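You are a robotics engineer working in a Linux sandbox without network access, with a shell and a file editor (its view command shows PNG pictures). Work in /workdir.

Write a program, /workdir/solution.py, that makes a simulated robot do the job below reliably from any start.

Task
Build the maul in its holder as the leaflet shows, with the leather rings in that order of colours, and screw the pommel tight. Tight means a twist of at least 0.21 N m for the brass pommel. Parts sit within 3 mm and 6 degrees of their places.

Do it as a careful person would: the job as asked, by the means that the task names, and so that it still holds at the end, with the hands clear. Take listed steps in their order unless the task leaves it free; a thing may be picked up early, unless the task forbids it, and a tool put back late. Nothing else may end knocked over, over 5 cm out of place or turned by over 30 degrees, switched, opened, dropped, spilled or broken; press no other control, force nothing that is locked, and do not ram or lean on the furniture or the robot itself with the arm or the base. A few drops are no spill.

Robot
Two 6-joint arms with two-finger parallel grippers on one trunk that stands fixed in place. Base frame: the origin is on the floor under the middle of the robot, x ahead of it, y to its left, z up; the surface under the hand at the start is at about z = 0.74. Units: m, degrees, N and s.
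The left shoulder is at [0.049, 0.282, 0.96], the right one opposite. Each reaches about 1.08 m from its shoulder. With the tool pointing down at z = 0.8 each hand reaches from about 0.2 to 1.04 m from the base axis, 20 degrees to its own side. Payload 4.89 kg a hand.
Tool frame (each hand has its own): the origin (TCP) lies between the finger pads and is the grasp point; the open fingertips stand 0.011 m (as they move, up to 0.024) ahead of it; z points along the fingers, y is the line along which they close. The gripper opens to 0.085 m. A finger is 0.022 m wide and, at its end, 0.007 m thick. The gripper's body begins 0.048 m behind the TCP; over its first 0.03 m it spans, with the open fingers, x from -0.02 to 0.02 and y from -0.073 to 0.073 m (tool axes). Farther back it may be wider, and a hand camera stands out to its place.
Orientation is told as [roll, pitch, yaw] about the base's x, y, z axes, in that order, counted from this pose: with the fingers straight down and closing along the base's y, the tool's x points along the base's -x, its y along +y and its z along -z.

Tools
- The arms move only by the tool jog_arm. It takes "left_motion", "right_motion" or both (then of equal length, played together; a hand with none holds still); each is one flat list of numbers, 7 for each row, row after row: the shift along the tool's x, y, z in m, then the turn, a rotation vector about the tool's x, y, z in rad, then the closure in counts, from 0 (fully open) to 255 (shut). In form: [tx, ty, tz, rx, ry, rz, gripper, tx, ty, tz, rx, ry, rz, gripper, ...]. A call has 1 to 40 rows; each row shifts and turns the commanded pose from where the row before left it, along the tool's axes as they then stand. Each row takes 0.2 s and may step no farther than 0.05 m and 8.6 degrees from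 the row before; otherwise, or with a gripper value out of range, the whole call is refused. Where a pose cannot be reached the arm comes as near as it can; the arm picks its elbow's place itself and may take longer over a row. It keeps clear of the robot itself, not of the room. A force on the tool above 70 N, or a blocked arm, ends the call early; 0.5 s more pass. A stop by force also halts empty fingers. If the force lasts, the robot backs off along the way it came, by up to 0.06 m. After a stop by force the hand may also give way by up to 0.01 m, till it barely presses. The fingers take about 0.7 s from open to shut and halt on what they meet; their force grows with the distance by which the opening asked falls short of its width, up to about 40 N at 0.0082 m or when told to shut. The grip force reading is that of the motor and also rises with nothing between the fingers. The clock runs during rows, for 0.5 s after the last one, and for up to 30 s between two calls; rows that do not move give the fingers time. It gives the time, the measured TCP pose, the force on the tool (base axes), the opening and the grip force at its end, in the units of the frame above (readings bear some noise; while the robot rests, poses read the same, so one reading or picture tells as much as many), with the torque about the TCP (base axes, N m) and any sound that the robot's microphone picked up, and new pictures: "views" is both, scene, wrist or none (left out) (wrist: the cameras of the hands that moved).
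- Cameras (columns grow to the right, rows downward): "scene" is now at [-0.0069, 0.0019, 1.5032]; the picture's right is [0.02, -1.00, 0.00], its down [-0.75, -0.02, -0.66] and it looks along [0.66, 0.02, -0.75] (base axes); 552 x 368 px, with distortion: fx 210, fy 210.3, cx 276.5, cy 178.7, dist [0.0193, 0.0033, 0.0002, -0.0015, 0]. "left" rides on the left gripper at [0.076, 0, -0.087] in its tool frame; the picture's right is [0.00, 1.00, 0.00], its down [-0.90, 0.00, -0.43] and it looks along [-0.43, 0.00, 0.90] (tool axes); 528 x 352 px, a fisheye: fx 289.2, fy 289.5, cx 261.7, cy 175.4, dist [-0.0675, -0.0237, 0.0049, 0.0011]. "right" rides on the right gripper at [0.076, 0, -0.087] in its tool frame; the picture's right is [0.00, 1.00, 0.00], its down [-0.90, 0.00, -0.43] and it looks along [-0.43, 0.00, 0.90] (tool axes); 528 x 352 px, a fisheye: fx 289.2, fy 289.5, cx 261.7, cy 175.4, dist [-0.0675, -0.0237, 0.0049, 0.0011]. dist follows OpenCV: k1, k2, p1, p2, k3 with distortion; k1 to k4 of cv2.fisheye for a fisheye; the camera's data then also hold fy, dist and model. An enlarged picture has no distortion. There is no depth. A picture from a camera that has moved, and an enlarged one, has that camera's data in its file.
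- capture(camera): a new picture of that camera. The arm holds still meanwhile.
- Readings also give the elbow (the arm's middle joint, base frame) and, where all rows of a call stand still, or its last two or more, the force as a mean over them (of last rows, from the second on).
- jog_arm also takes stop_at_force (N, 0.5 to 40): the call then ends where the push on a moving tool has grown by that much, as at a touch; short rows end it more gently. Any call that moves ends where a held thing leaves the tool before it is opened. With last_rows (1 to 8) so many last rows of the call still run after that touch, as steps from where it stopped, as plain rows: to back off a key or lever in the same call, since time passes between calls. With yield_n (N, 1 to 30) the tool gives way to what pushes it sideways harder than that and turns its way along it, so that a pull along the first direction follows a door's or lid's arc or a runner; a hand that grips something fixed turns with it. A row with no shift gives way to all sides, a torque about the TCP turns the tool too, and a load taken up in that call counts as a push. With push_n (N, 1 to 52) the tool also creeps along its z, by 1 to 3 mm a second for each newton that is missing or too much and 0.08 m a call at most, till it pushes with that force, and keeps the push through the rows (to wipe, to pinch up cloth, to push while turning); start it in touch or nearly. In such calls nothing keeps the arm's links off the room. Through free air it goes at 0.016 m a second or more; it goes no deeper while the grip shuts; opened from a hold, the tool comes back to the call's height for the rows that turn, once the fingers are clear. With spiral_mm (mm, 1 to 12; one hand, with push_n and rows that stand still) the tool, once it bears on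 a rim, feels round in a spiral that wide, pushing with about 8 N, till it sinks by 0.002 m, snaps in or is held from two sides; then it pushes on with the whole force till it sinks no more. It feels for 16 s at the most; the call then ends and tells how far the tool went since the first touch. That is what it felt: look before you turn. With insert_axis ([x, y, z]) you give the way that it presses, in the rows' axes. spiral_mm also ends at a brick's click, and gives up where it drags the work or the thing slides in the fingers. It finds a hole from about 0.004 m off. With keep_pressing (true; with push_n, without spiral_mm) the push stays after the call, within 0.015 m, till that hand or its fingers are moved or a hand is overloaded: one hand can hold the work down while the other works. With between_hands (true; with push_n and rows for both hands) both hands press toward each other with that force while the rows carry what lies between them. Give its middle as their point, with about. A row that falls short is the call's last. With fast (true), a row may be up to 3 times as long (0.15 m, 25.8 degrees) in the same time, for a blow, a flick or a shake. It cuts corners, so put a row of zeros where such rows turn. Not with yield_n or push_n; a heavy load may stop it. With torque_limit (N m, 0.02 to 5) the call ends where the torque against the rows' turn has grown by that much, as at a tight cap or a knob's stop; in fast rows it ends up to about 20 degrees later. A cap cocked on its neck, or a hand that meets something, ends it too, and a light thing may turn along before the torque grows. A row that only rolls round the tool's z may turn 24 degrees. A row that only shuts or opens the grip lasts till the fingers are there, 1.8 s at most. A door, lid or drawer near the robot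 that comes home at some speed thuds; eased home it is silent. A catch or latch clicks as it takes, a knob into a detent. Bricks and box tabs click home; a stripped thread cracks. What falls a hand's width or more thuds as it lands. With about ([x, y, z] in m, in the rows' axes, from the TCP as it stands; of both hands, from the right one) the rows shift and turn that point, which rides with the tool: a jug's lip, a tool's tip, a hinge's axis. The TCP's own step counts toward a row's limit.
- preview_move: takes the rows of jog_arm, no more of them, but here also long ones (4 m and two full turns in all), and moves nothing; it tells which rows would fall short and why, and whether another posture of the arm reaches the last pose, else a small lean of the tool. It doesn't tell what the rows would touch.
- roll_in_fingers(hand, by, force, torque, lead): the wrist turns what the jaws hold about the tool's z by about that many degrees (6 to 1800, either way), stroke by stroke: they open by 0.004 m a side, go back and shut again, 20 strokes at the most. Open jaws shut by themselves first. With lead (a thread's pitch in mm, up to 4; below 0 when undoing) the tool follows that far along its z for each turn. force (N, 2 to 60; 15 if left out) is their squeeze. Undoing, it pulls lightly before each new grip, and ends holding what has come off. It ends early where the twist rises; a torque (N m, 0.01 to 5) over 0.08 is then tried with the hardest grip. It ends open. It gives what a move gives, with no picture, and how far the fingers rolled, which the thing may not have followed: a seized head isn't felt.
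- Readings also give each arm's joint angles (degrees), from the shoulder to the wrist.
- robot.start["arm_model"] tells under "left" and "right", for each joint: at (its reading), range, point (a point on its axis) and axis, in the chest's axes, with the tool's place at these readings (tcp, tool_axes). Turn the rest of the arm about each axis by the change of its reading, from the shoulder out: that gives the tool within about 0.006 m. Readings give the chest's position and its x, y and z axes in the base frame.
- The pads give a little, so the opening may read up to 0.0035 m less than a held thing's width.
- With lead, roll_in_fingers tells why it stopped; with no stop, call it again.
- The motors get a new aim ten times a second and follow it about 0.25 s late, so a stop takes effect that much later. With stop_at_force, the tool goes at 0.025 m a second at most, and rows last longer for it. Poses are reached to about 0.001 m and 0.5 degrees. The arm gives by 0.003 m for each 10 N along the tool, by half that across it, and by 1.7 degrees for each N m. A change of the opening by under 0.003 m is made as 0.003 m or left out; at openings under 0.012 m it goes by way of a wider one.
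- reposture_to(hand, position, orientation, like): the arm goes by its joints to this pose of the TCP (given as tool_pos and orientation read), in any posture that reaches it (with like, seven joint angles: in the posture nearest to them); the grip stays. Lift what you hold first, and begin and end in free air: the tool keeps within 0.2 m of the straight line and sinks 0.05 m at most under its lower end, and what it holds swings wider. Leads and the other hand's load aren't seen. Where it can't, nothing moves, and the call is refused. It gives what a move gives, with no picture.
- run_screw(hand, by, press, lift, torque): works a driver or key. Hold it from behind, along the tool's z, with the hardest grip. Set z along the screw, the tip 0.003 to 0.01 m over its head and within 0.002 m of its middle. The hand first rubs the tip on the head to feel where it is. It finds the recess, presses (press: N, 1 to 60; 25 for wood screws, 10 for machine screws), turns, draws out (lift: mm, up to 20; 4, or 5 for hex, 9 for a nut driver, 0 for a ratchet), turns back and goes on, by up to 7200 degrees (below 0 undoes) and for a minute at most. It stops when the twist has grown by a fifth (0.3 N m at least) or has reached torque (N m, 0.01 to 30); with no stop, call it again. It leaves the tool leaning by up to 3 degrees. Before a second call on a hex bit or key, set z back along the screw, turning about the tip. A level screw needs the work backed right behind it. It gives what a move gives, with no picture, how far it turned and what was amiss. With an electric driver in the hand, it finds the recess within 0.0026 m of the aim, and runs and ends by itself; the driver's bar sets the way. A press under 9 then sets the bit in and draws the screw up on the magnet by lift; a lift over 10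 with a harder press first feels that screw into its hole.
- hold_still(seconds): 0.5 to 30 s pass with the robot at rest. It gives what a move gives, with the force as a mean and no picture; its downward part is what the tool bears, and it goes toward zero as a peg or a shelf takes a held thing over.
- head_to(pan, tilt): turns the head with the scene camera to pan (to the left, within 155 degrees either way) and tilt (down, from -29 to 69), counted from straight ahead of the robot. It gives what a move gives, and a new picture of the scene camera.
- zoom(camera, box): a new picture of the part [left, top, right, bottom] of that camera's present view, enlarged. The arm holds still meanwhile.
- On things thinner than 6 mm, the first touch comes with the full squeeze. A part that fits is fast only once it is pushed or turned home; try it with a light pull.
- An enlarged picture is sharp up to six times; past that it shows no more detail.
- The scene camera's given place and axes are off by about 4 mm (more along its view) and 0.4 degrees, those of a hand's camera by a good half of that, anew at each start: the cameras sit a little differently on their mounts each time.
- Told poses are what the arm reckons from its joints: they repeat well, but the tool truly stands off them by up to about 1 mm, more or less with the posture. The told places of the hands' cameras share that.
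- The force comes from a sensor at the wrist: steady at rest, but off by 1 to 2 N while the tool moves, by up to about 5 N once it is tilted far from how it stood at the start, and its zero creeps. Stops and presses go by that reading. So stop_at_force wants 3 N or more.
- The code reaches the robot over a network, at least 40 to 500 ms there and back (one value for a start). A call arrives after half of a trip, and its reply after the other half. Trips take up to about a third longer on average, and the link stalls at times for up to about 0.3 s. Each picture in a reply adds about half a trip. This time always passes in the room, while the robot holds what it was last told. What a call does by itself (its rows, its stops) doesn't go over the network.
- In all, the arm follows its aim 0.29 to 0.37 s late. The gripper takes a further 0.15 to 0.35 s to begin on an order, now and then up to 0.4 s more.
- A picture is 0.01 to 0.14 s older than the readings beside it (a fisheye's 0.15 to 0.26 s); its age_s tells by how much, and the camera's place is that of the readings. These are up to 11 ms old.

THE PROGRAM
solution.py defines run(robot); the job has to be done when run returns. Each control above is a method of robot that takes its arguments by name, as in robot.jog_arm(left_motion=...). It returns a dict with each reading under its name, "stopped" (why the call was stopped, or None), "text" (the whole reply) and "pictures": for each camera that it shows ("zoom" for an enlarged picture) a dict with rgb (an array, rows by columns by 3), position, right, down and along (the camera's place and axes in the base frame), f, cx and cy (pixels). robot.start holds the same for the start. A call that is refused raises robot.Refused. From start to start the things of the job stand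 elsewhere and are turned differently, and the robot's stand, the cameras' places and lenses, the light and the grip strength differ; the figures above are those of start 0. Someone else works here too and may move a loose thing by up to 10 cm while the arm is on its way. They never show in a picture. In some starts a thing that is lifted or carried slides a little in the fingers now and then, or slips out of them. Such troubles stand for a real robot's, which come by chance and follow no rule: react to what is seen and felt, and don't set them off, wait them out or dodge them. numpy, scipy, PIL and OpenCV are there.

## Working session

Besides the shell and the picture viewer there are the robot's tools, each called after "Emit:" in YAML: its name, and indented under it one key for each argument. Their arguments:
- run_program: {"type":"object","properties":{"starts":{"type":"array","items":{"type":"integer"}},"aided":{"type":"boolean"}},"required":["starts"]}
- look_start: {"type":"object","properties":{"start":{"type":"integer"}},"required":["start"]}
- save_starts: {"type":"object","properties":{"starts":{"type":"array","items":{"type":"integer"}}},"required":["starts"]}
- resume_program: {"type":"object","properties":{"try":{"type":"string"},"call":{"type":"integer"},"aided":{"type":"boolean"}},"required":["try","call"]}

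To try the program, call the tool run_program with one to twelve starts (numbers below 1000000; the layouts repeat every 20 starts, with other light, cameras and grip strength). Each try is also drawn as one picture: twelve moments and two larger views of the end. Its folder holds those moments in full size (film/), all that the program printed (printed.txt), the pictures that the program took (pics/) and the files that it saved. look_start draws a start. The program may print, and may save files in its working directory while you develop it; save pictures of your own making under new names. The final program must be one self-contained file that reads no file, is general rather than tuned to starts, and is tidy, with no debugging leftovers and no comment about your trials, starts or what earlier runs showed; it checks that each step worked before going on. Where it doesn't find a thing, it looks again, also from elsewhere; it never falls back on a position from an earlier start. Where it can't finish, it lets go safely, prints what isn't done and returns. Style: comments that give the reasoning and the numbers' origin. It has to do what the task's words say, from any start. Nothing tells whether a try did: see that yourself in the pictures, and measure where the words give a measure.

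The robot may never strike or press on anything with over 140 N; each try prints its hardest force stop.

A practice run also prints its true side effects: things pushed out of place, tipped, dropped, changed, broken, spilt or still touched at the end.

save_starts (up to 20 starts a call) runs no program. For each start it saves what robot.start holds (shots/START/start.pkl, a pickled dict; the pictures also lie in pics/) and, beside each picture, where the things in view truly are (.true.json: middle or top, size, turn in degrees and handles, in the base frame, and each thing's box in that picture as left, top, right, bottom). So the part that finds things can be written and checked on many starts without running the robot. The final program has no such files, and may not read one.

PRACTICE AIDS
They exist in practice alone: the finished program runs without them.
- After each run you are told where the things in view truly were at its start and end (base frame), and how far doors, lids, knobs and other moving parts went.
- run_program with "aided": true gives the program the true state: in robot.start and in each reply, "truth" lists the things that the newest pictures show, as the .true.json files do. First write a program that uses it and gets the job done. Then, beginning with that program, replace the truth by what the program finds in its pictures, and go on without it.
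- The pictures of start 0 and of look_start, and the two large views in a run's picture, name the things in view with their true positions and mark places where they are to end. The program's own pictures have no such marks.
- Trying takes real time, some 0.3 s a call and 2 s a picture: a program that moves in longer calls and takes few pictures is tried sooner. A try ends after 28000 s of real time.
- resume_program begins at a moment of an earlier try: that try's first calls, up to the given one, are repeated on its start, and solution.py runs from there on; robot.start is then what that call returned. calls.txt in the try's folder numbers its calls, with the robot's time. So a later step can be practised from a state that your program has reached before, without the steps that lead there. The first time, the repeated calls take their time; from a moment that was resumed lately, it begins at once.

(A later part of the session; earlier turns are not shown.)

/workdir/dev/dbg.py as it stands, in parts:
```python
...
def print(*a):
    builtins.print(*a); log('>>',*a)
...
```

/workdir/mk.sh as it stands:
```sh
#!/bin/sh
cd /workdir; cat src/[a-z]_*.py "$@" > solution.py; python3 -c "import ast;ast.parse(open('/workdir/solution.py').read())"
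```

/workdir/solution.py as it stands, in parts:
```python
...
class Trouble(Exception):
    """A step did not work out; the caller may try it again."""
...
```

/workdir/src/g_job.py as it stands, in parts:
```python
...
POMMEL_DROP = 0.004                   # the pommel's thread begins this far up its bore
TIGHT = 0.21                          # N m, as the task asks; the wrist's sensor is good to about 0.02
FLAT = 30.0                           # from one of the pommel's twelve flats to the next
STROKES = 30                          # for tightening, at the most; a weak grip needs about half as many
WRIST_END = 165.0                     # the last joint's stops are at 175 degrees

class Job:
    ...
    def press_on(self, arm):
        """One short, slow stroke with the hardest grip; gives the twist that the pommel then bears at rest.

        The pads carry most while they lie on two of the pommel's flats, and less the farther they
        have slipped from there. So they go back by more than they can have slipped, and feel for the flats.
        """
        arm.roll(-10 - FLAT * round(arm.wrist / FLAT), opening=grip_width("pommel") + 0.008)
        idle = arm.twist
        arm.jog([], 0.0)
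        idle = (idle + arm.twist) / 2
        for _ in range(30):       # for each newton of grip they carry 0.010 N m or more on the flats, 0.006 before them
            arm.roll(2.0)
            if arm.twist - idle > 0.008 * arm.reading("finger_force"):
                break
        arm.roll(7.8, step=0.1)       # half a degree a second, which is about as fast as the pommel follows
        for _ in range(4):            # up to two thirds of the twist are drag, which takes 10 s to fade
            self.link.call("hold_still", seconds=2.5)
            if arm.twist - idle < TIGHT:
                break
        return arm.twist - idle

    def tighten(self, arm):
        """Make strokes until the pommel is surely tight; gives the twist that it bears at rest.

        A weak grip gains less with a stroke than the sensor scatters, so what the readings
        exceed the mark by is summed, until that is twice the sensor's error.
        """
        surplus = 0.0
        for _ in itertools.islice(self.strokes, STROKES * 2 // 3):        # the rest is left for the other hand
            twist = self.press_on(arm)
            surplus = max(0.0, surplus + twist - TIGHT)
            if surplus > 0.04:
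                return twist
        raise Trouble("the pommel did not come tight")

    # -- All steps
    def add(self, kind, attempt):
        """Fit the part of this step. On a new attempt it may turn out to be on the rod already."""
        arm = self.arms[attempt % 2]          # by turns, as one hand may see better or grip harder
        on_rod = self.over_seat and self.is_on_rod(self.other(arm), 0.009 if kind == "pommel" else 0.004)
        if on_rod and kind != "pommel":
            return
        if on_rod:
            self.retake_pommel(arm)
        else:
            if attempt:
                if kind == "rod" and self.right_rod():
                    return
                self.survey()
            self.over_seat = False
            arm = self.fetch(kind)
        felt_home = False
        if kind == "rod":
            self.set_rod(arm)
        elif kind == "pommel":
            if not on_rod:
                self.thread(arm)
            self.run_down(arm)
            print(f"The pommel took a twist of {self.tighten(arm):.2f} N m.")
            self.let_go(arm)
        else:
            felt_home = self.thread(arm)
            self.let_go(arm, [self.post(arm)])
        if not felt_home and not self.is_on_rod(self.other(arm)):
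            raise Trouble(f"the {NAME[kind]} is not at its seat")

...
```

Emit:
run_program:
  starts: [33,65,32,26,67,51]
  aided: true

```text
start 33: the program ran to its end; ended at 1015 s after 362 calls; force stops 0; side effects: none; picture: runs/062_start33/film.png
truly, at the start (base frame, m): core rod middle [0.454, -0.12, 0.84], turned -109.0 degrees; maul head middle [0.707, 0.236, 0.771], turned -30.0 degrees; brass ferrule middle [0.852, -0.123, 0.746], turned 79.0 degrees; leather ring middle [0.471, -0.21, 0.745], turned 156.0 degrees; leather ring middle [0.528, -0.083, 0.745], turned 60.0 degrees; leather ring middle [0.74, -0.01, 0.745], turned 46.0 degrees; leather ring middle [0.424, 0.154, 0.745], turned -87.0 degrees; leather ring middle [0.738, 0.152, 0.745], turned 17.0 degrees; leather ring middle [0.481, 0.059, 0.745], turned 160.0 degrees; leather ring middle [0.737, -0.175, 0.745], turned 130.0 degrees; leather ring middle [0.525, 0.158, 0.745], turned -125.0 degrees; leather ring middle [0.605, 0.243, 0.745], turned 68.0 degrees; brass pommel middle [0.679, -0.096, 0.752], turned -53.0 degrees; pony jaw middle [0.558, -0.339, 0.831], turned -90.0 degrees; pony jaw middle [0.48, -0.339, 0.831], turned -90.0 degrees; silver concho middle [0.705, 0.382, 0.762], turned 90.0 degrees
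truly, at the end (base frame, m): core rod middle [0.65, 0.08, 0.852], turned -92.0 degrees; maul head middle [0.65, 0.08, 0.796], turned -40.0 degrees; brass ferrule middle [0.65, 0.081, 0.833], turned -10.0 degrees; leather ring middle [0.65, 0.08, 0.932], turned 88.0 degrees; leather ring middle [0.65, 0.081, 0.866], turned 17.0 degrees; leather ring middle [0.65, 0.08, 0.91], turned 20.0 degrees; leather ring middle [0.65, 0.08, 0.877], turned -128.0 degrees; leather ring middle [0.65, 0.081, 0.888], turned 46.0 degrees; leather ring middle [0.65, 0.08, 0.899], turned 106.0 degrees; leather ring middle [0.65, 0.08, 0.921], turned 49.0 degrees; leather ring middle [0.65, 0.081, 0.855], turned -149.0 degrees; leather ring middle [0.65, 0.081, 0.844], turned 46.0 degrees; brass pommel middle [0.65, 0.08, 0.949], turned -143.0 degrees; pony jaw middle [0.558, -0.339, 0.831], turned -90.0 degrees; pony jaw middle [0.48, -0.339, 0.831], turned -90.0 degrees; spacer block middle [0.402, -0.345, 0.793], turned -90.0 degrees
Step 11, brown ring: the left arm fell short: stopped in row 4 (left hand): the held thing left the tool; the commanded pose is now the measured one.
real 1370 sim 597 begin
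real 1557 sim 634 left N 20 twist 0.085 yaw [-86.0] | -1 3 3 8 7 7 4 3 9 11 12 15 14s 12s 8h
real 1720 sim 665 left N 19 twist 0.105 yaw [-95.0] | 1 10 9 4 3 12 18 17s 18s 11h
real 1884 sim 696 left N 20 twist 0.115 yaw [-103.0] | 2 10 5 3 0 15 22 19s 19s 12h
real 2038 sim 725 left N 20 twist 0.145 yaw [-110.0] | 0 4 2 7 21 21s 23s 14h
real 2195 sim 754 left N 20 twist 0.165 yaw [-117.0] | 0 9 4 1 9 23 19s 21s 16h
real 2346 sim 783 left N 20 twist 0.181 yaw [-122.0] | 1 3 3 7 23 22s 25s 18h
real 2499 sim 812 left N 19 twist 0.200 yaw [-127.0] | -1 3 3 14 25 22s 23s 19h
real 2639 sim 839 left N 20 twist 0.205 yaw [-131.0] | 1 2 2 22 24s 24s 21h
real 2831 sim 876 left N 20 twist 0.200 yaw [-134.0] | -1 2 1 20 25s 24s 21h 21h 20h 19h
real 3014 sim 913 left N 20 twist 0.219 yaw [-138.0] | -1 1 0 21 26s 28s 24h 23h 22h 21h
real 3196 sim 951 left N 20 twist 0.225 yaw [-141.0] | -3 2 7 27 26s 23s 23h 21h 22h 20h
real 3371 sim 986 left N 20 twist 0.246 yaw [-143.0] | -3 2 16 28s 26s 24h 24h 23h 22h
later 20h 19h 18h
The pommel took a twist of 0.25 N m.
The maul is built and its pommel is tight.

start 65: the program ran to its end; ended at 1228 s after 387 calls; force stops 0; side effects: none; picture: runs/062_start65/film.png
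truly, at the start (base frame, m): core rod middle [0.457, -0.082, 0.84], turned -151.0 degrees; maul head middle [0.365, 0.201, 0.771], turned 30.0 degrees; brass ferrule middle [0.721, -0.164, 0.746], turned -128.0 degrees; leather ring middle [0.722, 0.037, 0.745], turned -18.0 degrees; leather ring middle [0.694, 0.103, 0.745], turned 121.0 degrees; leather ring middle [0.439, 0.012, 0.745], turned 11.0 degrees; leather ring middle [0.582, 0.273, 0.745], turned 13.0 degrees; leather ring middle [0.721, -0.247, 0.745], turned -119.0 degrees; leather ring middle [0.616, 0.146, 0.745], turned 160.0 degrees; leather ring middle [0.491, -0.161, 0.745], turned -69.0 degrees; leather ring middle [0.626, -0.216, 0.745], turned 61.0 degrees; leather ring middle [0.554, -0.113, 0.745], turned -15.0 degrees; brass pommel middle [0.494, 0.004, 0.752], turned 11.0 degrees; pony jaw middle [0.508, -0.389, 0.831], turned -90.0 degrees; pony jaw middle [0.43, -0.389, 0.831], turned -90.0 degrees; silver concho middle [0.655, 0.332, 0.762], turned 90.0 degrees
truly, at the end (base frame, m): maul head middle [0.6, 0.03, 0.796], turned 63.0 degrees; brass ferrule middle [0.6, 0.029, 0.833], turned -49.0 degrees; leather ring middle [0.6, 0.03, 0.932], turned -75.0 degrees; leather ring middle [0.6, 0.03, 0.91], turned 16.0 degrees; leather ring middle [0.6, 0.03, 0.855], turned -22.0 degrees; leather ring middle [0.6, 0.03, 0.877], turned -31.0 degrees; leather ring middle [0.6, 0.03, 0.888], turned 147.0 degrees; leather ring middle [0.6, 0.03, 0.899], turned 121.0 degrees; leather ring middle [0.6, 0.03, 0.866], turned -17.0 degrees; leather ring middle [0.6, 0.03, 0.921], turned -5.0 degrees; leather ring middle [0.6, 0.03, 0.844], turned -41.0 degrees; brass pommel middle [0.6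, 0.03, 0.949], turned -67.0 degrees; pony jaw middle [0.508, -0.389, 0.831], turned -90.0 degrees; pony jaw middle [0.43, -0.389, 0.831], turned -90.0 degrees; spacer block middle [0.352, -0.395, 0.793], turned -90.0 degrees; jaw rack middle [0.43, -0.395, 0.752], turned -90.0 degrees
Step 3, ferrule: the ferrule is no longer where it was seen.
real 1528 sim 707 begin
real 1721 sim 745 right N 22 twist 0.090 yaw [-2.0] | 0 4 8 9 10 9 3 1 9 18 13s 13s 10h
real 1899 sim 780 right N 21 twist 0.095 yaw [-13.0] | 2 8 7 2 2 12 17 19 15s 16s 11h
real 2066 sim 812 right N 21 twist 0.124 yaw [-21.0] | 1 8 3 1 13 25 24s 22s 14h
real 2233 sim 844 right N 21 twist 0.153 yaw [-29.0] | 3 9 2 2 12 22 21s 23s 17h
real 2395 sim 875 right N 21 twist 0.185 yaw [-35.0] | 0 9 3 1 18 26s 22s 18h
real 2558 sim 907 right N 21 twist 0.209 yaw [-41.0] | 1 7 1 2 16 26 22s 27s 21h
real 2708 sim 937 right N 21 twist 0.154 yaw [-46.0] | 3 1 1 12 26 30s 21s 18h
real 2887 sim 971 right N 20 twist 0.200 yaw [-50.0] | 3 4 2 17 29 28s 25s 23h 22h
real 3074 sim 1009 right N 21 twist 0.214 yaw [-53.0] | 1 2 20 33s 27s 23h 23h 22h 22h
real 3268 sim 1048 right N 21 twist 0.220 yaw [-57.0] | 1 2 0 19 28s 26s 24h 23h 22h 22h
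real 3458 sim 1087 right N 20 twist 0.215 yaw [-60.0] | 3 2 10 28 27s 26s 25h 25h 24h 24h
real 3627 sim 1122 right N 21 twist 0.205 yaw [-62.0] | 3 3 14 34 33s 25s 24h 23h 22h
real 3818 sim 1160 right N 21 twist 0.215 yaw [-65.0] | 2 16 31 29s 27s 25h 25h 24h 23h
real 3999 sim 1198 right N 21 twist 0.240 yaw [-67.0] | 2 7 25 29s 27s 26h 25h 25h 25h
later 22h 20h 20h
The pommel took a twist of 0.24 N m.
The maul is built and its pommel is tight.

start 32: the program ran to its end; ended at 1013 s after 356 calls; force stops 0; side effects: none; picture: runs/062_start32/film.png
truly, at the start (base frame, m): core rod middle [0.435, -0.149, 0.84], turned -125.0 degrees; maul head middle [0.514, 0.37, 0.771], turned -75.0 degrees; brass ferrule middle [0.572, -0.113, 0.746], turned 161.0 degrees; leather ring middle [0.724, -0.034, 0.745], turned 114.0 degrees; leather ring middle [0.444, 0.051, 0.745], turned 33.0 degrees; leather ring middle [0.445, 0.149, 0.745], turned -98.0 degrees; leather ring middle [0.513, 0.07, 0.745], turned -38.0 degrees; leather ring middle [0.63, -0.005, 0.745], turned 87.0 degrees; leather ring middle [0.501, 0.213, 0.745], turned 40.0 degrees; leather ring middle [0.369, 0.004, 0.745], turned -61.0 degrees; leather ring middle [0.59, 0.269, 0.745], turned -44.0 degrees; leather ring middle [0.672, 0.367, 0.745], turned -126.0 degrees; brass pommel middle [0.717, 0.182, 0.752], turned -111.0 degrees; pony jaw middle [0.508, -0.289, 0.831], turned -90.0 degrees; silver concho middle [0.655, 0.432, 0.762], turned 90.0 degrees; pony jaw middle [0.43, -0.289, 0.831], turned -90.0 degrees
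truly, at the end (base frame, m): core rod middle [0.6, 0.13, 0.852], turned -92.0 degrees; maul head middle [0.6, 0.13, 0.796], turned -86.0 degrees; brass ferrule middle [0.6, 0.13, 0.833], turned 143.0 degrees; leather ring middle [0.6, 0.13, 0.932], turned -45.0 degrees; leather ring middle [0.6, 0.13, 0.91], turned -25.0 degrees; leather ring middle [0.6, 0.13, 0.866], turned -132.0 degrees; leather ring middle [0.6, 0.13, 0.899], turned -88.0 degrees; leather ring middle [0.6, 0.13, 0.888], turned 42.0 degrees; leather ring middle [0.6, 0.13, 0.877], turned 0.0 degrees; leather ring middle [0.6, 0.13, 0.921], turned -123.0 degrees; leather ring middle [0.6, 0.13, 0.855], turned -72.0 degrees; leather ring middle [0.6, 0.13, 0.844], turned -142.0 degrees; brass pommel middle [0.6, 0.13, 0.949], turned 167.0 degrees; pony jaw middle [0.508, -0.289, 0.831], turned -90.0 degrees; pony jaw middle [0.43, -0.289, 0.831], turned -90.0 degrees; stitching pony leaflet middle [0.699, -0.545, 0.873], turned -90.0 degrees
Step 4, black ring: the left arm fell short: stopped in row 9 (left hand): the held thing left the tool; the commanded pose is now the measured one.
real 1443 sim 606 begin
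real 1652 sim 650 left N 21 twist 0.095 yaw [-138.0] | -2 2 3 1 1 3 4 6 5 6 6 8 13 9 13 16 12s 9s 8h
real 1799 sim 682 left N 21 twist 0.090 yaw [-148.0] | 1 9 6 3 -1 9 18 13s 18s 9h
real 1949 sim 713 left N 21 twist 0.125 yaw [-156.0] | 0 9 7 1 1 14 25 16s 19s 12h
real 2100 sim 744 left N 21 twist 0.140 yaw [-164.0] | 2 7 2 -1 15 23 25s 20s 15h
real 2251 sim 775 left N 21 twist 0.175 yaw [-171.0] | 0 6 2 1 13 25 31s 20s 17h
real 2398 sim 804 left N 20 twist 0.180 yaw [-177.0] | 2 7 2 5 24 32s 23s 19h
real 2540 sim 834 left N 21 twist 0.210 yaw [179.0] | 2 3 1 9 24 27s 26s 22h
real 2723 sim 872 left N 22 twist 0.215 yaw [175.0] | 0 2 3 25 28s 28s 22h 22h 22h 21h
real 2902 sim 910 left N 21 twist 0.225 yaw [172.0] | -1 1 2 23 30s 26s 23h 23h 22h 21h
real 3079 sim 947 left N 21 twist 0.230 yaw [169.0] | -1 2 9 33 31s 25s 23h 22h 22h 22h
real 3247 sim 984 left N 20 twist 0.230 yaw [167.0] | 0 10 27 30s 26s 25h 24h 23h 23h
later 21h 19h 18h
The pommel took a twist of 0.23 N m.
The maul is built and its pommel is tight.

start 26: the program ran to its end; ended at 892 s after 327 calls; force stops 0; side effects: none; picture: runs/062_start26/film.png
truly, at the start (base frame, m): core rod middle [0.71, -0.041, 0.84], turned 43.0 degrees; maul head middle [0.448, 0.078, 0.771], turned -137.0 degrees; brass ferrule middle [0.496, -0.021, 0.746], turned -123.0 degrees; leather ring middle [0.467, -0.098, 0.745], turned -142.0 degrees; leather ring middle [0.57, 0.192, 0.745], turned 46.0 degrees; leather ring middle [0.442, -0.199, 0.745], turned -84.0 degrees; leather ring middle [0.632, 0.251, 0.745], turned 78.0 degrees; leather ring middle [0.735, -0.248, 0.745], turned -27.0 degrees; leather ring middle [0.695, 0.11, 0.745], turned 172.0 degrees; leather ring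 middle [0.605, -0.115, 0.745], turned 132.0 degrees; leather ring middle [0.507, -0.236, 0.745], turned -112.0 degrees; leather ring middle [0.47, 0.234, 0.745], turned 37.0 degrees; brass pommel middle [0.696, -0.12, 0.752], turned -46.0 degrees; pony jaw middle [0.508, -0.389, 0.831], turned -90.0 degrees; pony jaw middle [0.43, -0.389, 0.831], turned -90.0 degrees; silver concho middle [0.655, 0.332, 0.762], turned 90.0 degrees
truly, at the end (base frame, m): core rod middle [0.6, 0.03, 0.852], turned 28.0 degrees; maul head middle [0.6, 0.03, 0.796], turned -150.0 degrees; brass ferrule middle [0.6, 0.03, 0.833], turned -112.0 degrees; leather ring middle [0.6, 0.03, 0.932], turned 163.0 degrees; leather ring middle [0.6, 0.03, 0.855], turned 25.0 degrees; leather ring middle [0.6, 0.03, 0.866], turned -60.0 degrees; leather ring middle [0.6, 0.03, 0.877], turned -3.0 degrees; leather ring middle [0.6, 0.03, 0.888], turned -99.0 degrees; leather ring middle [0.6, 0.03, 0.899], turned 109.0 degrees; leather ring middle [0.6, 0.03, 0.921], turned 80.0 degrees; leather ring middle [0.6, 0.029, 0.91], turned -139.0 degrees; leather ring middle [0.6, 0.03, 0.844], turned 46.0 degrees; brass pommel middle [0.6, 0.03, 0.95], turned -108.0 degrees; pony jaw middle [0.508, -0.389, 0.831], turned -90.0 degrees; pony jaw middle [0.43, -0.389, 0.831], turned -90.0 degrees; spacer block middle [0.352, -0.395, 0.793], turned -90.0 degrees
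real 1262 sim 553 begin
real 1750 sim 599 left N 22 twist 0.119 yaw [-64.0] | -2 1 5 9 8 10 11 12 12 13 9 8 8 7 8 2 0 13 15 20 20s 24s 10h
real 2065 sim 630 left N 22 twist 0.130 yaw [-71.0] | -2 6 4 0 -2 13 22 22s 25s 11h
real 2345 sim 658 left N 23 twist 0.164 yaw [-78.0] | -2 2 -1 5 21 24s 19s 14h
real 2624 sim 688 left N 23 twist 0.185 yaw [-84.0] | -2 6 -2 -4 11 27 20s 27s 16h
real 2892 sim 717 left N 23 twist 0.180 yaw [-90.0] | -1 -1 -1 14 26 28s 27s 17h
real 3120 sim 744 left N 23 twist 0.195 yaw [-94.0] | -1 1 0 18 29s 23s 18h
real 3361 sim 772 left N 22 twist 0.190 yaw [-98.0] | 0 0 1 12 32 24s 24s 19h
real 3580 sim 800 left N 22 twist 0.205 yaw [-102.0] | -1 -4 10 30 31s 22s 19h
real 3823 sim 827 left N 23 twist 0.205 yaw [-105.0] | -2 -2 17 34s 23s 18h
real 4146 sim 863 left N 23 twist 0.265 yaw [-108.0] | -1 -1 -2 20 28s 26s 21h 21h 20h 25h
later 21h 19h 18h
The pommel took a twist of 0.27 N m.
The maul is built and its pommel is tight.

start 67: the program ran to its end; ended at 978 s after 345 calls; force stops 0; side effects: none; picture: runs/062_start67/film.png
truly, at the start (base frame, m): core rod middle [0.685, -0.199, 0.84], turned 62.0 degrees; maul head middle [0.678, 0.096, 0.771], turned -78.0 degrees; brass ferrule middle [0.753, -0.098, 0.746], turned 3.0 degrees; leather ring middle [0.489, -0.312, 0.745], turned 61.0 degrees; leather ring middle [0.765, 0.056, 0.745], turned 89.0 degrees; leather ring middle [0.424, -0.135, 0.745], turned -69.0 degrees; leather ring middle [0.571, 0.03, 0.745], turned 178.0 degrees; leather ring middle [0.563, -0.366, 0.745], turned -159.0 degrees; leather ring middle [0.579, -0.174, 0.745], turned -97.0 degrees; leather ring middle [0.531, -0.105, 0.745], turned 69.0 degrees; leather ring middle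 [0.742, -0.265, 0.745], turned 144.0 degrees; leather ring middle [0.59, 0.103, 0.745], turned -149.0 degrees; brass pommel middle [0.502, -0.181, 0.752], turned 113.0 degrees; pony jaw middle [0.558, -0.489, 0.831], turned -90.0 degrees; pony jaw middle [0.48, -0.489, 0.831], turned -90.0 degrees; spacer block middle [0.402, -0.495, 0.793], turned -90.0 degrees
truly, at the end (base frame, m): maul head middle [0.65, -0.07, 0.796], turned -98.0 degrees; brass ferrule middle [0.65, -0.07, 0.833], turned 14.0 degrees; leather ring middle [0.65, -0.069, 0.844], turned 73.0 degrees; leather ring middle [0.65, -0.07, 0.866], turned 57.0 degrees; leather ring middle [0.65, -0.07, 0.855], turned -99.0 degrees; leather ring middle [0.65, -0.07, 0.877], turned 144.0 degrees; leather ring middle [0.65, -0.07, 0.888], turned -162.0 degrees; leather ring middle [0.65, -0.07, 0.899], turned -132.0 degrees; leather ring middle [0.65, -0.07, 0.91], turned 19.0 degrees; leather ring middle [0.65, -0.07, 0.921], turned 175.0 degrees; leather ring middle [0.65, -0.07, 0.932], turned 141.0 degrees; brass pommel middle [0.65, -0.07, 0.949], turned 30.0 degrees; pony jaw middle [0.48, -0.489, 0.831], turned -90.0 degrees; pony jaw middle [0.558, -0.489, 0.831], turned -90.0 degrees; spacer block middle [0.402, -0.495, 0.793], turned -90.0 degrees; jaw rack middle [0.48, -0.495, 0.752], turned -90.0 degrees
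real 1205 sim 538 begin
real 1675 sim 579 right N 33 twist 0.120 yaw [94.0] | 1 5 6 15 18 12 6 7 20 24 26 25 30 25s 29s 13h
real 2019 sim 611 right N 33 twist 0.155 yaw [86.0] | 1 16 14 8 7 27 23s 33s 16h
real 2348 sim 642 right N 32 twist 0.175 yaw [78.0] | 1 18 16 8 5 30 39s 37s 19h
real 2685 sim 676 right N 32 twist 0.180 yaw [70.0] | 1 18 15 8 18 31 39s 40s 22h 19h
real 2993 sim 710 right N 33 twist 0.210 yaw [63.0] | 1 18 15 7 16 32 43s 44s 24h 22h
real 3358 sim 751 right N 33 twist 0.230 yaw [56.0] | 1 16 8 6 19 42 43s 45s 28h 25h 25h 24h
real 3714 sim 791 right N 33 twist 0.240 yaw [50.0] | 1 17 7 6 30 51s 49s 28h 26h 26h 25h
beyond the goal
real 4039 sim 831 right N 33 twist 0.255 yaw [44.0] | 2 16 6 5 29 51s 50s 31h 28h 29h 27h
real 4348 sim 870 right N 32 twist 0.295 yaw [39.0] | 1 15 7 6 39 47s 46s 33h 31h 30h 30h
real 4652 sim 910 right N 33 twist 0.295 yaw [34.0] | 1 7 5 25 43 49s 43s 33h 30h 31h 30h
real 4974 sim 948 right N 33 twist 0.310 yaw [30.0] | 1 6 6 33 58s 52s 37h 32h 31h 31h
later 30h 28h 28h
The pommel took a twist of 0.24 N m.
The maul is built and its pommel is tight.

start 51: the program ran to its end; ended at 1129 s after 379 calls; force stops 0; side effects: none; picture: runs/062_start51/film.png
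truly, at the start (base frame, m): core rod middle [0.662, 0.213, 0.84], turned -94.0 degrees; maul head middle [0.705, -0.073, 0.771], turned 116.0 degrees; brass ferrule middle [0.607, -0.133, 0.746], turned 119.0 degrees; leather ring middle [0.463, -0.219, 0.745], turned -94.0 degrees; leather ring middle [0.54, -0.104, 0.745], turned -129.0 degrees; leather ring middle [0.509, 0.035, 0.745], turned -178.0 degrees; leather ring middle [0.726, 0.25, 0.745], turned -112.0 degrees; leather ring middle [0.577, -0.042, 0.745], turned 177.0 degrees; leather ring middle [0.427, 0.202, 0.745], turned 21.0 degrees; leather ring middle [0.774, 0.121, 0.745], turned 157.0 degrees; leather ring middle [0.421, -0.164, 0.745], turned 73.0 degrees; leather ring middle [0.578, 0.299, 0.745], turned -178.0 degrees; brass pommel middle [0.787, 0.012, 0.752], turned 3.0 degrees; pony jaw middle [0.558, -0.339, 0.831], turned -90.0 degrees; pony jaw middle [0.48, -0.339, 0.831], turned -90.0 degrees; spacer block middle [0.402, -0.345, 0.793], turned -90.0 degrees
truly, at the end (base frame, m): core rod middle [0.65, 0.08, 0.852], turned -92.0 degrees; maul head middle [0.65, 0.08, 0.796], turned 99.0 degrees; brass ferrule middle [0.65, 0.08, 0.833], turned 91.0 degrees; leather ring middle [0.65, 0.08, 0.932], turned 168.0 degrees; leather ring middle [0.65, 0.08, 0.91], turned 149.0 degrees; leather ring middle [0.65, 0.08, 0.866], turned 126.0 degrees; leather ring middle [0.65, 0.08, 0.877], turned -175.0 degrees; leather ring middle [0.65, 0.08, 0.888], turned 108.0 degrees; leather ring middle [0.65, 0.08, 0.899], turned -54.0 degrees; leather ring middle [0.65, 0.08, 0.921], turned 138.0 degrees; leather ring middle [0.65, 0.08, 0.855], turned 56.0 degrees; leather ring middle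 [0.65, 0.08, 0.844], turned 143.0 degrees; brass pommel middle [0.65, 0.08, 0.949], turned -123.0 degrees; pony jaw middle [0.48, -0.339, 0.831], turned -90.0 degrees; pony jaw middle [0.558, -0.339, 0.831], turned -90.0 degrees; spacer block middle [0.402, -0.345, 0.793], turned -90.0 degrees
Step 6, brown ring: the brown ring is no longer where it was seen.
Step 11, brown ring: the brown ring is no longer where it was seen.
real 1497 sim 690 begin
real 1796 sim 745 left N 45 twist 0.125 yaw [-50.0] | 1 4 7 9 9 11 10 18 10 11 5 9 14 14 17 17 26 23 27 25 29 29 28 33 40 27s 22s 14h
real 1973 sim 778 left N 45 twist 0.180 yaw [-60.0] | 2 19 15 7 16 28 39 27s 21s 19h
real 2149 sim 811 left N 46 twist 0.195 yaw [-69.0] | 1 20 18 6 18 29 42 32s 32s 21h
real 2361 sim 853 left N 45 twist 0.205 yaw [-79.0] | 2 21 11 7 18 36 45 34s 33s 23h 23h 23h 22h
real 2584 sim 894 left N 45 twist 0.240 yaw [-87.0] | 0 22 10 5 22 42 42s 39s 26h 26h 24h 24h
real 2798 sim 935 left N 45 twist 0.271 yaw [-95.0] | 1 23 9 7 22 42 50s 50s 30h 29h 29h 28h
beyond the goal
real 3009 sim 976 left N 45 twist 0.305 yaw [-102.0] | 1 22 7 6 24 43 46s 44s 33h 32h 31h 31h
real 3211 sim 1018 left N 44 twist 0.330 yaw [-110.0] | 2 20 8 6 32 48 58s 49s 37h 35h 34h 34h
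real 3407 sim 1059 left N 45 twist 0.315 yaw [-117.0] | 1 19 8 11 36 59 51s 50s 34h 33h 34h 32h
real 3601 sim 1099 left N 44 twist 0.380 yaw [-123.0] | -1 18 8 19 38 55s 54s 40h 38h 36h 37h
later 37h 34h 35h
The pommel took a twist of 0.27 N m.
The maul is built and its pommel is tight.
```

```bash
cd /workdir && ./mk.sh; for d in runs/062_*; do echo "== $d"; cat $d/printed.txt; done
```

```text
== runs/062_start26
real 1262 sim 553 begin
real 1750 sim 599 left N 22 twist 0.119 yaw [-64.0] | -2 1 5 9 8 10 11 12 12 13 9 8 8 7 8 2 0 13 15 20 20s 24s 10h
real 2065 sim 630 left N 22 twist 0.130 yaw [-71.0] | -2 6 4 0 -2 13 22 22s 25s 11h
real 2345 sim 658 left N 23 twist 0.164 yaw [-78.0] | -2 2 -1 5 21 24s 19s 14h
real 2624 sim 688 left N 23 twist 0.185 yaw [-84.0] | -2 6 -2 -4 11 27 20s 27s 16h
real 2892 sim 717 left N 23 twist 0.180 yaw [-90.0] | -1 -1 -1 14 26 28s 27s 17h
real 3120 sim 744 left N 23 twist 0.195 yaw [-94.0] | -1 1 0 18 29s 23s 18h
real 3361 sim 772 left N 22 twist 0.190 yaw [-98.0] | 0 0 1 12 32 24s 24s 19h
real 3580 sim 800 left N 22 twist 0.205 yaw [-102.0] | -1 -4 10 30 31s 22s 19h
real 3823 sim 827 left N 23 twist 0.205 yaw [-105.0] | -2 -2 17 34s 23s 18h
real 4146 sim 863 left N 23 twist 0.265 yaw [-108.0] | -1 -1 -2 20 28s 26s 21h 21h 20h 25h
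later 21h 19h 18h
The pommel took a twist of 0.27 N m.
The maul is built and its pommel is tight.
== runs/062_start32
Step 4, black ring: the left arm fell short: stopped in row 9 (left hand): the held thing left the tool; the commanded pose is now the measured one.
real 1443 sim 606 begin
real 1652 sim 650 left N 21 twist 0.095 yaw [-138.0] | -2 2 3 1 1 3 4 6 5 6 6 8 13 9 13 16 12s 9s 8h
real 1799 sim 682 left N 21 twist 0.090 yaw [-148.0] | 1 9 6 3 -1 9 18 13s 18s 9h
real 1949 sim 713 left N 21 twist 0.125 yaw [-156.0] | 0 9 7 1 1 14 25 16s 19s 12h
real 2100 sim 744 left N 21 twist 0.140 yaw [-164.0] | 2 7 2 -1 15 23 25s 20s 15h
real 2251 sim 775 left N 21 twist 0.175 yaw [-171.0] | 0 6 2 1 13 25 31s 20s 17h
real 2398 sim 804 left N 20 twist 0.180 yaw [-177.0] | 2 7 2 5 24 32s 23s 19h
real 2540 sim 834 left N 21 twist 0.210 yaw [179.0] | 2 3 1 9 24 27s 26s 22h
real 2723 sim 872 left N 22 twist 0.215 yaw [175.0] | 0 2 3 25 28s 28s 22h 22h 22h 21h
real 2902 sim 910 left N 21 twist 0.225 yaw [172.0] | -1 1 2 23 30s 26s 23h 23h 22h 21h
real 3079 sim 947 left N 21 twist 0.230 yaw [169.0] | -1 2 9 33 31s 25s 23h 22h 22h 22h
real 3247 sim 984 left N 20 twist 0.230 yaw [167.0] | 0 10 27 30s 26s 25h 24h 23h 23h
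later 21h 19h 18h
The pommel took a twist of 0.23 N m.
The maul is built and its pommel is tight.
== runs/062_start33
Step 11, brown ring: the left arm fell short: stopped in row 4 (left hand): the held thing left the tool; the commanded pose is now the measured one.
real 1370 sim 597 begin
real 1557 sim 634 left N 20 twist 0.085 yaw [-86.0] | -1 3 3 8 7 7 4 3 9 11 12 15 14s 12s 8h
real 1720 sim 665 left N 19 twist 0.105 yaw [-95.0] | 1 10 9 4 3 12 18 17s 18s 11h
real 1884 sim 696 left N 20 twist 0.115 yaw [-103.0] | 2 10 5 3 0 15 22 19s 19s 12h
real 2038 sim 725 left N 20 twist 0.145 yaw [-110.0] | 0 4 2 7 21 21s 23s 14h
real 2195 sim 754 left N 20 twist 0.165 yaw [-117.0] | 0 9 4 1 9 23 19s 21s 16h
real 2346 sim 783 left N 20 twist 0.181 yaw [-122.0] | 1 3 3 7 23 22s 25s 18h
real 2499 sim 812 left N 19 twist 0.200 yaw [-127.0] | -1 3 3 14 25 22s 23s 19h
real 2639 sim 839 left N 20 twist 0.205 yaw [-131.0] | 1 2 2 22 24s 24s 21h
real 2831 sim 876 left N 20 twist 0.200 yaw [-134.0] | -1 2 1 20 25s 24s 21h 21h 20h 19h
real 3014 sim 913 left N 20 twist 0.219 yaw [-138.0] | -1 1 0 21 26s 28s 24h 23h 22h 21h
real 3196 sim 951 left N 20 twist 0.225 yaw [-141.0] | -3 2 7 27 26s 23s 23h 21h 22h 20h
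real 3371 sim 986 left N 20 twist 0.246 yaw [-143.0] | -3 2 16 28s 26s 24h 24h 23h 22h
later 20h 19h 18h
The pommel took a twist of 0.25 N m.
The maul is built and its pommel is tight.
== runs/062_start51
Step 6, brown ring: the brown ring is no longer where it was seen.
Step 11, brown ring: the brown ring is no longer where it was seen.
real 1497 sim 690 begin
real 1796 sim 745 left N 45 twist 0.125 yaw [-50.0] | 1 4 7 9 9 11 10 18 10 11 5 9 14 14 17 17 26 23 27 25 29 29 28 33 40 27s 22s 14h
real 1973 sim 778 left N 45 twist 0.180 yaw [-60.0] | 2 19 15 7 16 28 39 27s 21s 19h
real 2149 sim 811 left N 46 twist 0.195 yaw [-69.0] | 1 20 18 6 18 29 42 32s 32s 21h
real 2361 sim 853 left N 45 twist 0.205 yaw [-79.0] | 2 21 11 7 18 36 45 34s 33s 23h 23h 23h 22h
real 2584 sim 894 left N 45 twist 0.240 yaw [-87.0] | 0 22 10 5 22 42 42s 39s 26h 26h 24h 24h
real 2798 sim 935 left N 45 twist 0.271 yaw [-95.0] | 1 23 9 7 22 42 50s 50s 30h 29h 29h 28h
beyond the goal
real 3009 sim 976 left N 45 twist 0.305 yaw [-102.0] | 1 22 7 6 24 43 46s 44s 33h 32h 31h 31h
real 3211 sim 1018 left N 44 twist 0.330 yaw [-110.0] | 2 20 8 6 32 48 58s 49s 37h 35h 34h 34h
real 3407 sim 1059 left N 45 twist 0.315 yaw [-117.0] | 1 19 8 11 36 59 51s 50s 34h 33h 34h 32h
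real 3601 sim 1099 left N 44 twist 0.380 yaw [-123.0] | -1 18 8 19 38 55s 54s 40h 38h 36h 37h
later 37h 34h 35h
The pommel took a twist of 0.27 N m.
The maul is built and its pommel is tight.
== runs/062_start65
Step 3, ferrule: the ferrule is no longer where it was seen.
real 1528 sim 707 begin
real 1721 sim 745 right N 22 twist 0.090 yaw [-2.0] | 0 4 8 9 10 9 3 1 9 18 13s 13s 10h
real 1899 sim 780 right N 21 twist 0.095 yaw [-13.0] | 2 8 7 2 2 12 17 19 15s 16s 11h
real 2066 sim 812 right N 21 twist 0.124 yaw [-21.0] | 1 8 3 1 13 25 24s 22s 14h
real 2233 sim 844 right N 21 twist 0.153 yaw [-29.0] | 3 9 2 2 12 22 21s 23s 17h
real 2395 sim 875 right N 21 twist 0.185 yaw [-35.0] | 0 9 3 1 18 26s 22s 18h
real 2558 sim 907 right N 21 twist 0.209 yaw [-41.0] | 1 7 1 2 16 26 22s 27s 21h
real 2708 sim 937 right N 21 twist 0.154 yaw [-46.0] | 3 1 1 12 26 30s 21s 18h
real 2887 sim 971 right N 20 twist 0.200 yaw [-50.0] | 3 4 2 17 29 28s 25s 23h 22h
real 3074 sim 1009 right N 21 twist 0.214 yaw [-53.0] | 1 2 20 33s 27s 23h 23h 22h 22h
real 3268 sim 1048 right N 21 twist 0.220 yaw [-57.0] | 1 2 0 19 28s 26s 24h 23h 22h 22h
real 3458 sim 1087 right N 20 twist 0.215 yaw [-60.0] | 3 2 10 28 27s 26s 25h 25h 24h 24h
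real 3627 sim 1122 right N 21 twist 0.205 yaw [-62.0] | 3 3 14 34 33s 25s 24h 23h 22h
real 3818 sim 1160 right N 21 twist 0.215 yaw [-65.0] | 2 16 31 29s 27s 25h 25h 24h 23h
real 3999 sim 1198 right N 21 twist 0.240 yaw [-67.0] | 2 7 25 29s 27s 26h 25h 25h 25h
later 22h 20h 20h
The pommel took a twist of 0.24 N m.
The maul is built and its pommel is tight.
== runs/062_start67
real 1205 sim 538 begin
real 1675 sim 579 right N 33 twist 0.120 yaw [94.0] | 1 5 6 15 18 12 6 7 20 24 26 25 30 25s 29s 13h
real 2019 sim 611 right N 33 twist 0.155 yaw [86.0] | 1 16 14 8 7 27 23s 33s 16h
real 2348 sim 642 right N 32 twist 0.175 yaw [78.0] | 1 18 16 8 5 30 39s 37s 19h
real 2685 sim 676 right N 32 twist 0.180 yaw [70.0] | 1 18 15 8 18 31 39s 40s 22h 19h
real 2993 sim 710 right N 33 twist 0.210 yaw [63.0] | 1 18 15 7 16 32 43s 44s 24h 22h
real 3358 sim 751 right N 33 twist 0.230 yaw [56.0] | 1 16 8 6 19 42 43s 45s 28h 25h 25h 24h
real 3714 sim 791 right N 33 twist 0.240 yaw [50.0] | 1 17 7 6 30 51s 49s 28h 26h 26h 25h
beyond the goal
real 4039 sim 831 right N 33 twist 0.255 yaw [44.0] | 2 16 6 5 29 51s 50s 31h 28h 29h 27h
real 4348 sim 870 right N 32 twist 0.295 yaw [39.0] | 1 15 7 6 39 47s 46s 33h 31h 30h 30h
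real 4652 sim 910 right N 33 twist 0.295 yaw [34.0] | 1 7 5 25 43 49s 43s 33h 30h 31h 30h
real 4974 sim 948 right N 33 twist 0.310 yaw [30.0] | 1 6 6 33 58s 52s 37h 32h 31h 31h
later 30h 28h 28h
The pommel took a twist of 0.24 N m.
The maul is built and its pommel is tight.
```

```bash
cd /workdir && python3 - <<'E'
def sub(path, old, new):
    s=open(path).read(); assert s.count(old)==1,(path,old); open(path,'w').write(s.replace(old,new))
s=open('src/g_job.py').read()
a=s.index('    def tighten(self, arm):'); b=s.index('    # -- All steps')
s=s[:a]+'''    def tighten(self, arm):
        """Make strokes until the pommel is tight with some to spare; gives the twist that it bears at rest.

        A weak grip may not get as far as the spare, and then makes all its strokes.
        """
        felt, twist = [0.0, 0.0], 0.0
        for _ in itertools.islice(self.strokes, STROKES * 2 // 3):        # the rest is left for the other hand
            felt.append(self.press_on(arm))
            twist = np.median(felt[-3:])          # so that no single stray reading decides
            if twist > TIGHT + SPARE:
                break
        if twist < TIGHT:
            raise Trouble("the pommel did not come tight")
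        return twist

'''+s[b:]
open('src/g_job.py','w').write(s)
sub('src/g_job.py','''TIGHT = 0.21                          # N m, as the task asks; the wrist's sensor is good to about 0.02
''','''TIGHT = 0.21                          # N m, as the task asks
SPARE = 0.04                          # N m: the twist sags by 0.03 more with time, and is read to about 0.01
''')
sub('src/g_job.py','''STROKES = 30                          # for tightening, at the most; a weak grip needs about half as many
''','''STROKES = 30                          # at the most; tightening takes about 70 degrees, and a stroke gains 2 to 8
''')
sub('src/g_job.py','''# up to two thirds of the twist are drag, which takes 10 s to fade''','''# half of the twist felt while turning is drag, which takes 10 s to fade''')
sub('src/g_job.py','''print(f"The pommel took a twist of {self.tighten(arm):.2f} N m.")''','''print(f"The pommel bears a twist of {self.tighten(arm):.2f} N m at rest.")''')
E
./mk.sh && awk 'length>120' solution.py; python3 -c "import solution"; python3 -m pyflakes solution.py 2>/dev/null; rm -rf __pycache__; diff dev/final_058.py solution.py; cp solution.py dev/final_063.py; rm -rf dev/src_v8; cp -r src dev/src_v8
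```

```text
626,628c626,628
<     def roll(self, degrees, pitch=0.0, **options):
<         """Turn about the tool's z, following a thread of this pitch (mm); such a row may turn 24 degrees."""
<         n, sink = int(abs(degrees) / 23) + 1, pitch / 1000 * degrees / 360
---
>     def roll(self, degrees, pitch=0.0, step=23.0, **options):
>         """Turn about the tool's z, following a thread of this pitch (mm); such a row may step by 24 degrees."""
>         n, sink = int(abs(degrees) / step) + 1, pitch / 1000 * degrees / 360
993c993,996
< TIGHT = 0.21                          # N m, as the task asks; the wrist's sensor is good to about 0.02
---
> TIGHT = 0.21                          # N m, as the task asks
> SPARE = 0.04                          # N m: the twist sags by 0.03 more with time, and is read to about 0.01
> FLAT = 30.0                           # from one of the pommel's twelve flats to the next
> STROKES = 30                          # at the most; tightening takes about 70 degrees, and a stroke gains 2 to 8
1008a1012
>         self.strokes = iter(range(STROKES))
1470a1475,1495
>     def press_on(self, arm):
>         """One short, slow stroke with the hardest grip; gives the twist that the pommel then bears at rest.
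> 
>         The pads carry most while they lie on two of the pommel's flats, and less the farther they
>         have slipped from there. So they go back by more than they can have slipped, and feel for the flats.
>         """
>         arm.roll(-10 - FLAT * round(arm.wrist / FLAT), opening=grip_width("pommel") + 0.008)
>         idle = arm.twist
>         arm.jog([], 0.0)
>         idle = (idle + arm.twist) / 2
>         for _ in range(30):       # for each newton of grip they carry 0.010 N m or more on the flats, 0.006 before them
>             arm.roll(2.0)
>             if arm.twist - idle > 0.008 * arm.reading("finger_force"):
>                 break
>         arm.roll(7.8, step=0.1)       # half a degree a second, which is about as fast as the pommel follows
>         for _ in range(4):            # half of the twist felt while turning is drag, which takes 10 s to fade
>             self.link.call("hold_still", seconds=2.5)
>             if arm.twist - idle < TIGHT:
>                 break
>         return arm.twist - idle
> 
1472c1497
<         """Turn on bit by bit with the hardest grip; gives the twist that the pommel was twice felt to bear.
---
>         """Make strokes until the pommel is tight with some to spare; gives the twist that it bears at rest.
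1474,1476c1499
<         A single reading can be a third higher than the twist that stays, so the aim is nearly twice
<         what is asked. A weak grip slips before that, but each flat that passes its pads adds a little,
<         so it makes one more stroke of half a turn after the one in which the twist was reached.
---
>         A weak grip may not get as far as the spare, and then makes all its strokes.
1478,1491c1501,1509
<         felt = [0.0, 0.0]
<         for _ in range(4):
<             reached = felt[-2] > TIGHT + 0.03
<             arm.roll(-90 - arm.wrist, opening=grip_width("pommel") + 0.008)
<             idle = arm.twist
<             arm.jog([], 0.0)
<             idle = (idle + arm.twist) / 2
<             for _ in range(60):
<                 if arm.holds() and felt[-2] < 1.9 * TIGHT:
<                     arm.roll(3.0)
<                     felt = sorted([*felt, arm.twist - idle])
<             if reached or felt[-2] > 1.5 * TIGHT:
<                 return felt[-2]
<         raise Trouble("the pommel did not come tight")
---
>         felt, twist = [0.0, 0.0], 0.0
>         for _ in itertools.islice(self.strokes, STROKES * 2 // 3):        # the rest is left for the other hand
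>             felt.append(self.press_on(arm))
>             twist = np.median(felt[-3:])          # so that no single stray reading decides
>             if twist > TIGHT + SPARE:
>                 break
>         if twist < TIGHT:
>             raise Trouble("the pommel did not come tight")
>         return twist
1516c1534
<             print(f"The pommel took a twist of {self.tighten(arm):.2f} N m.")
---
>             print(f"The pommel bears a twist of {self.tighten(arm):.2f} N m at rest.")
```

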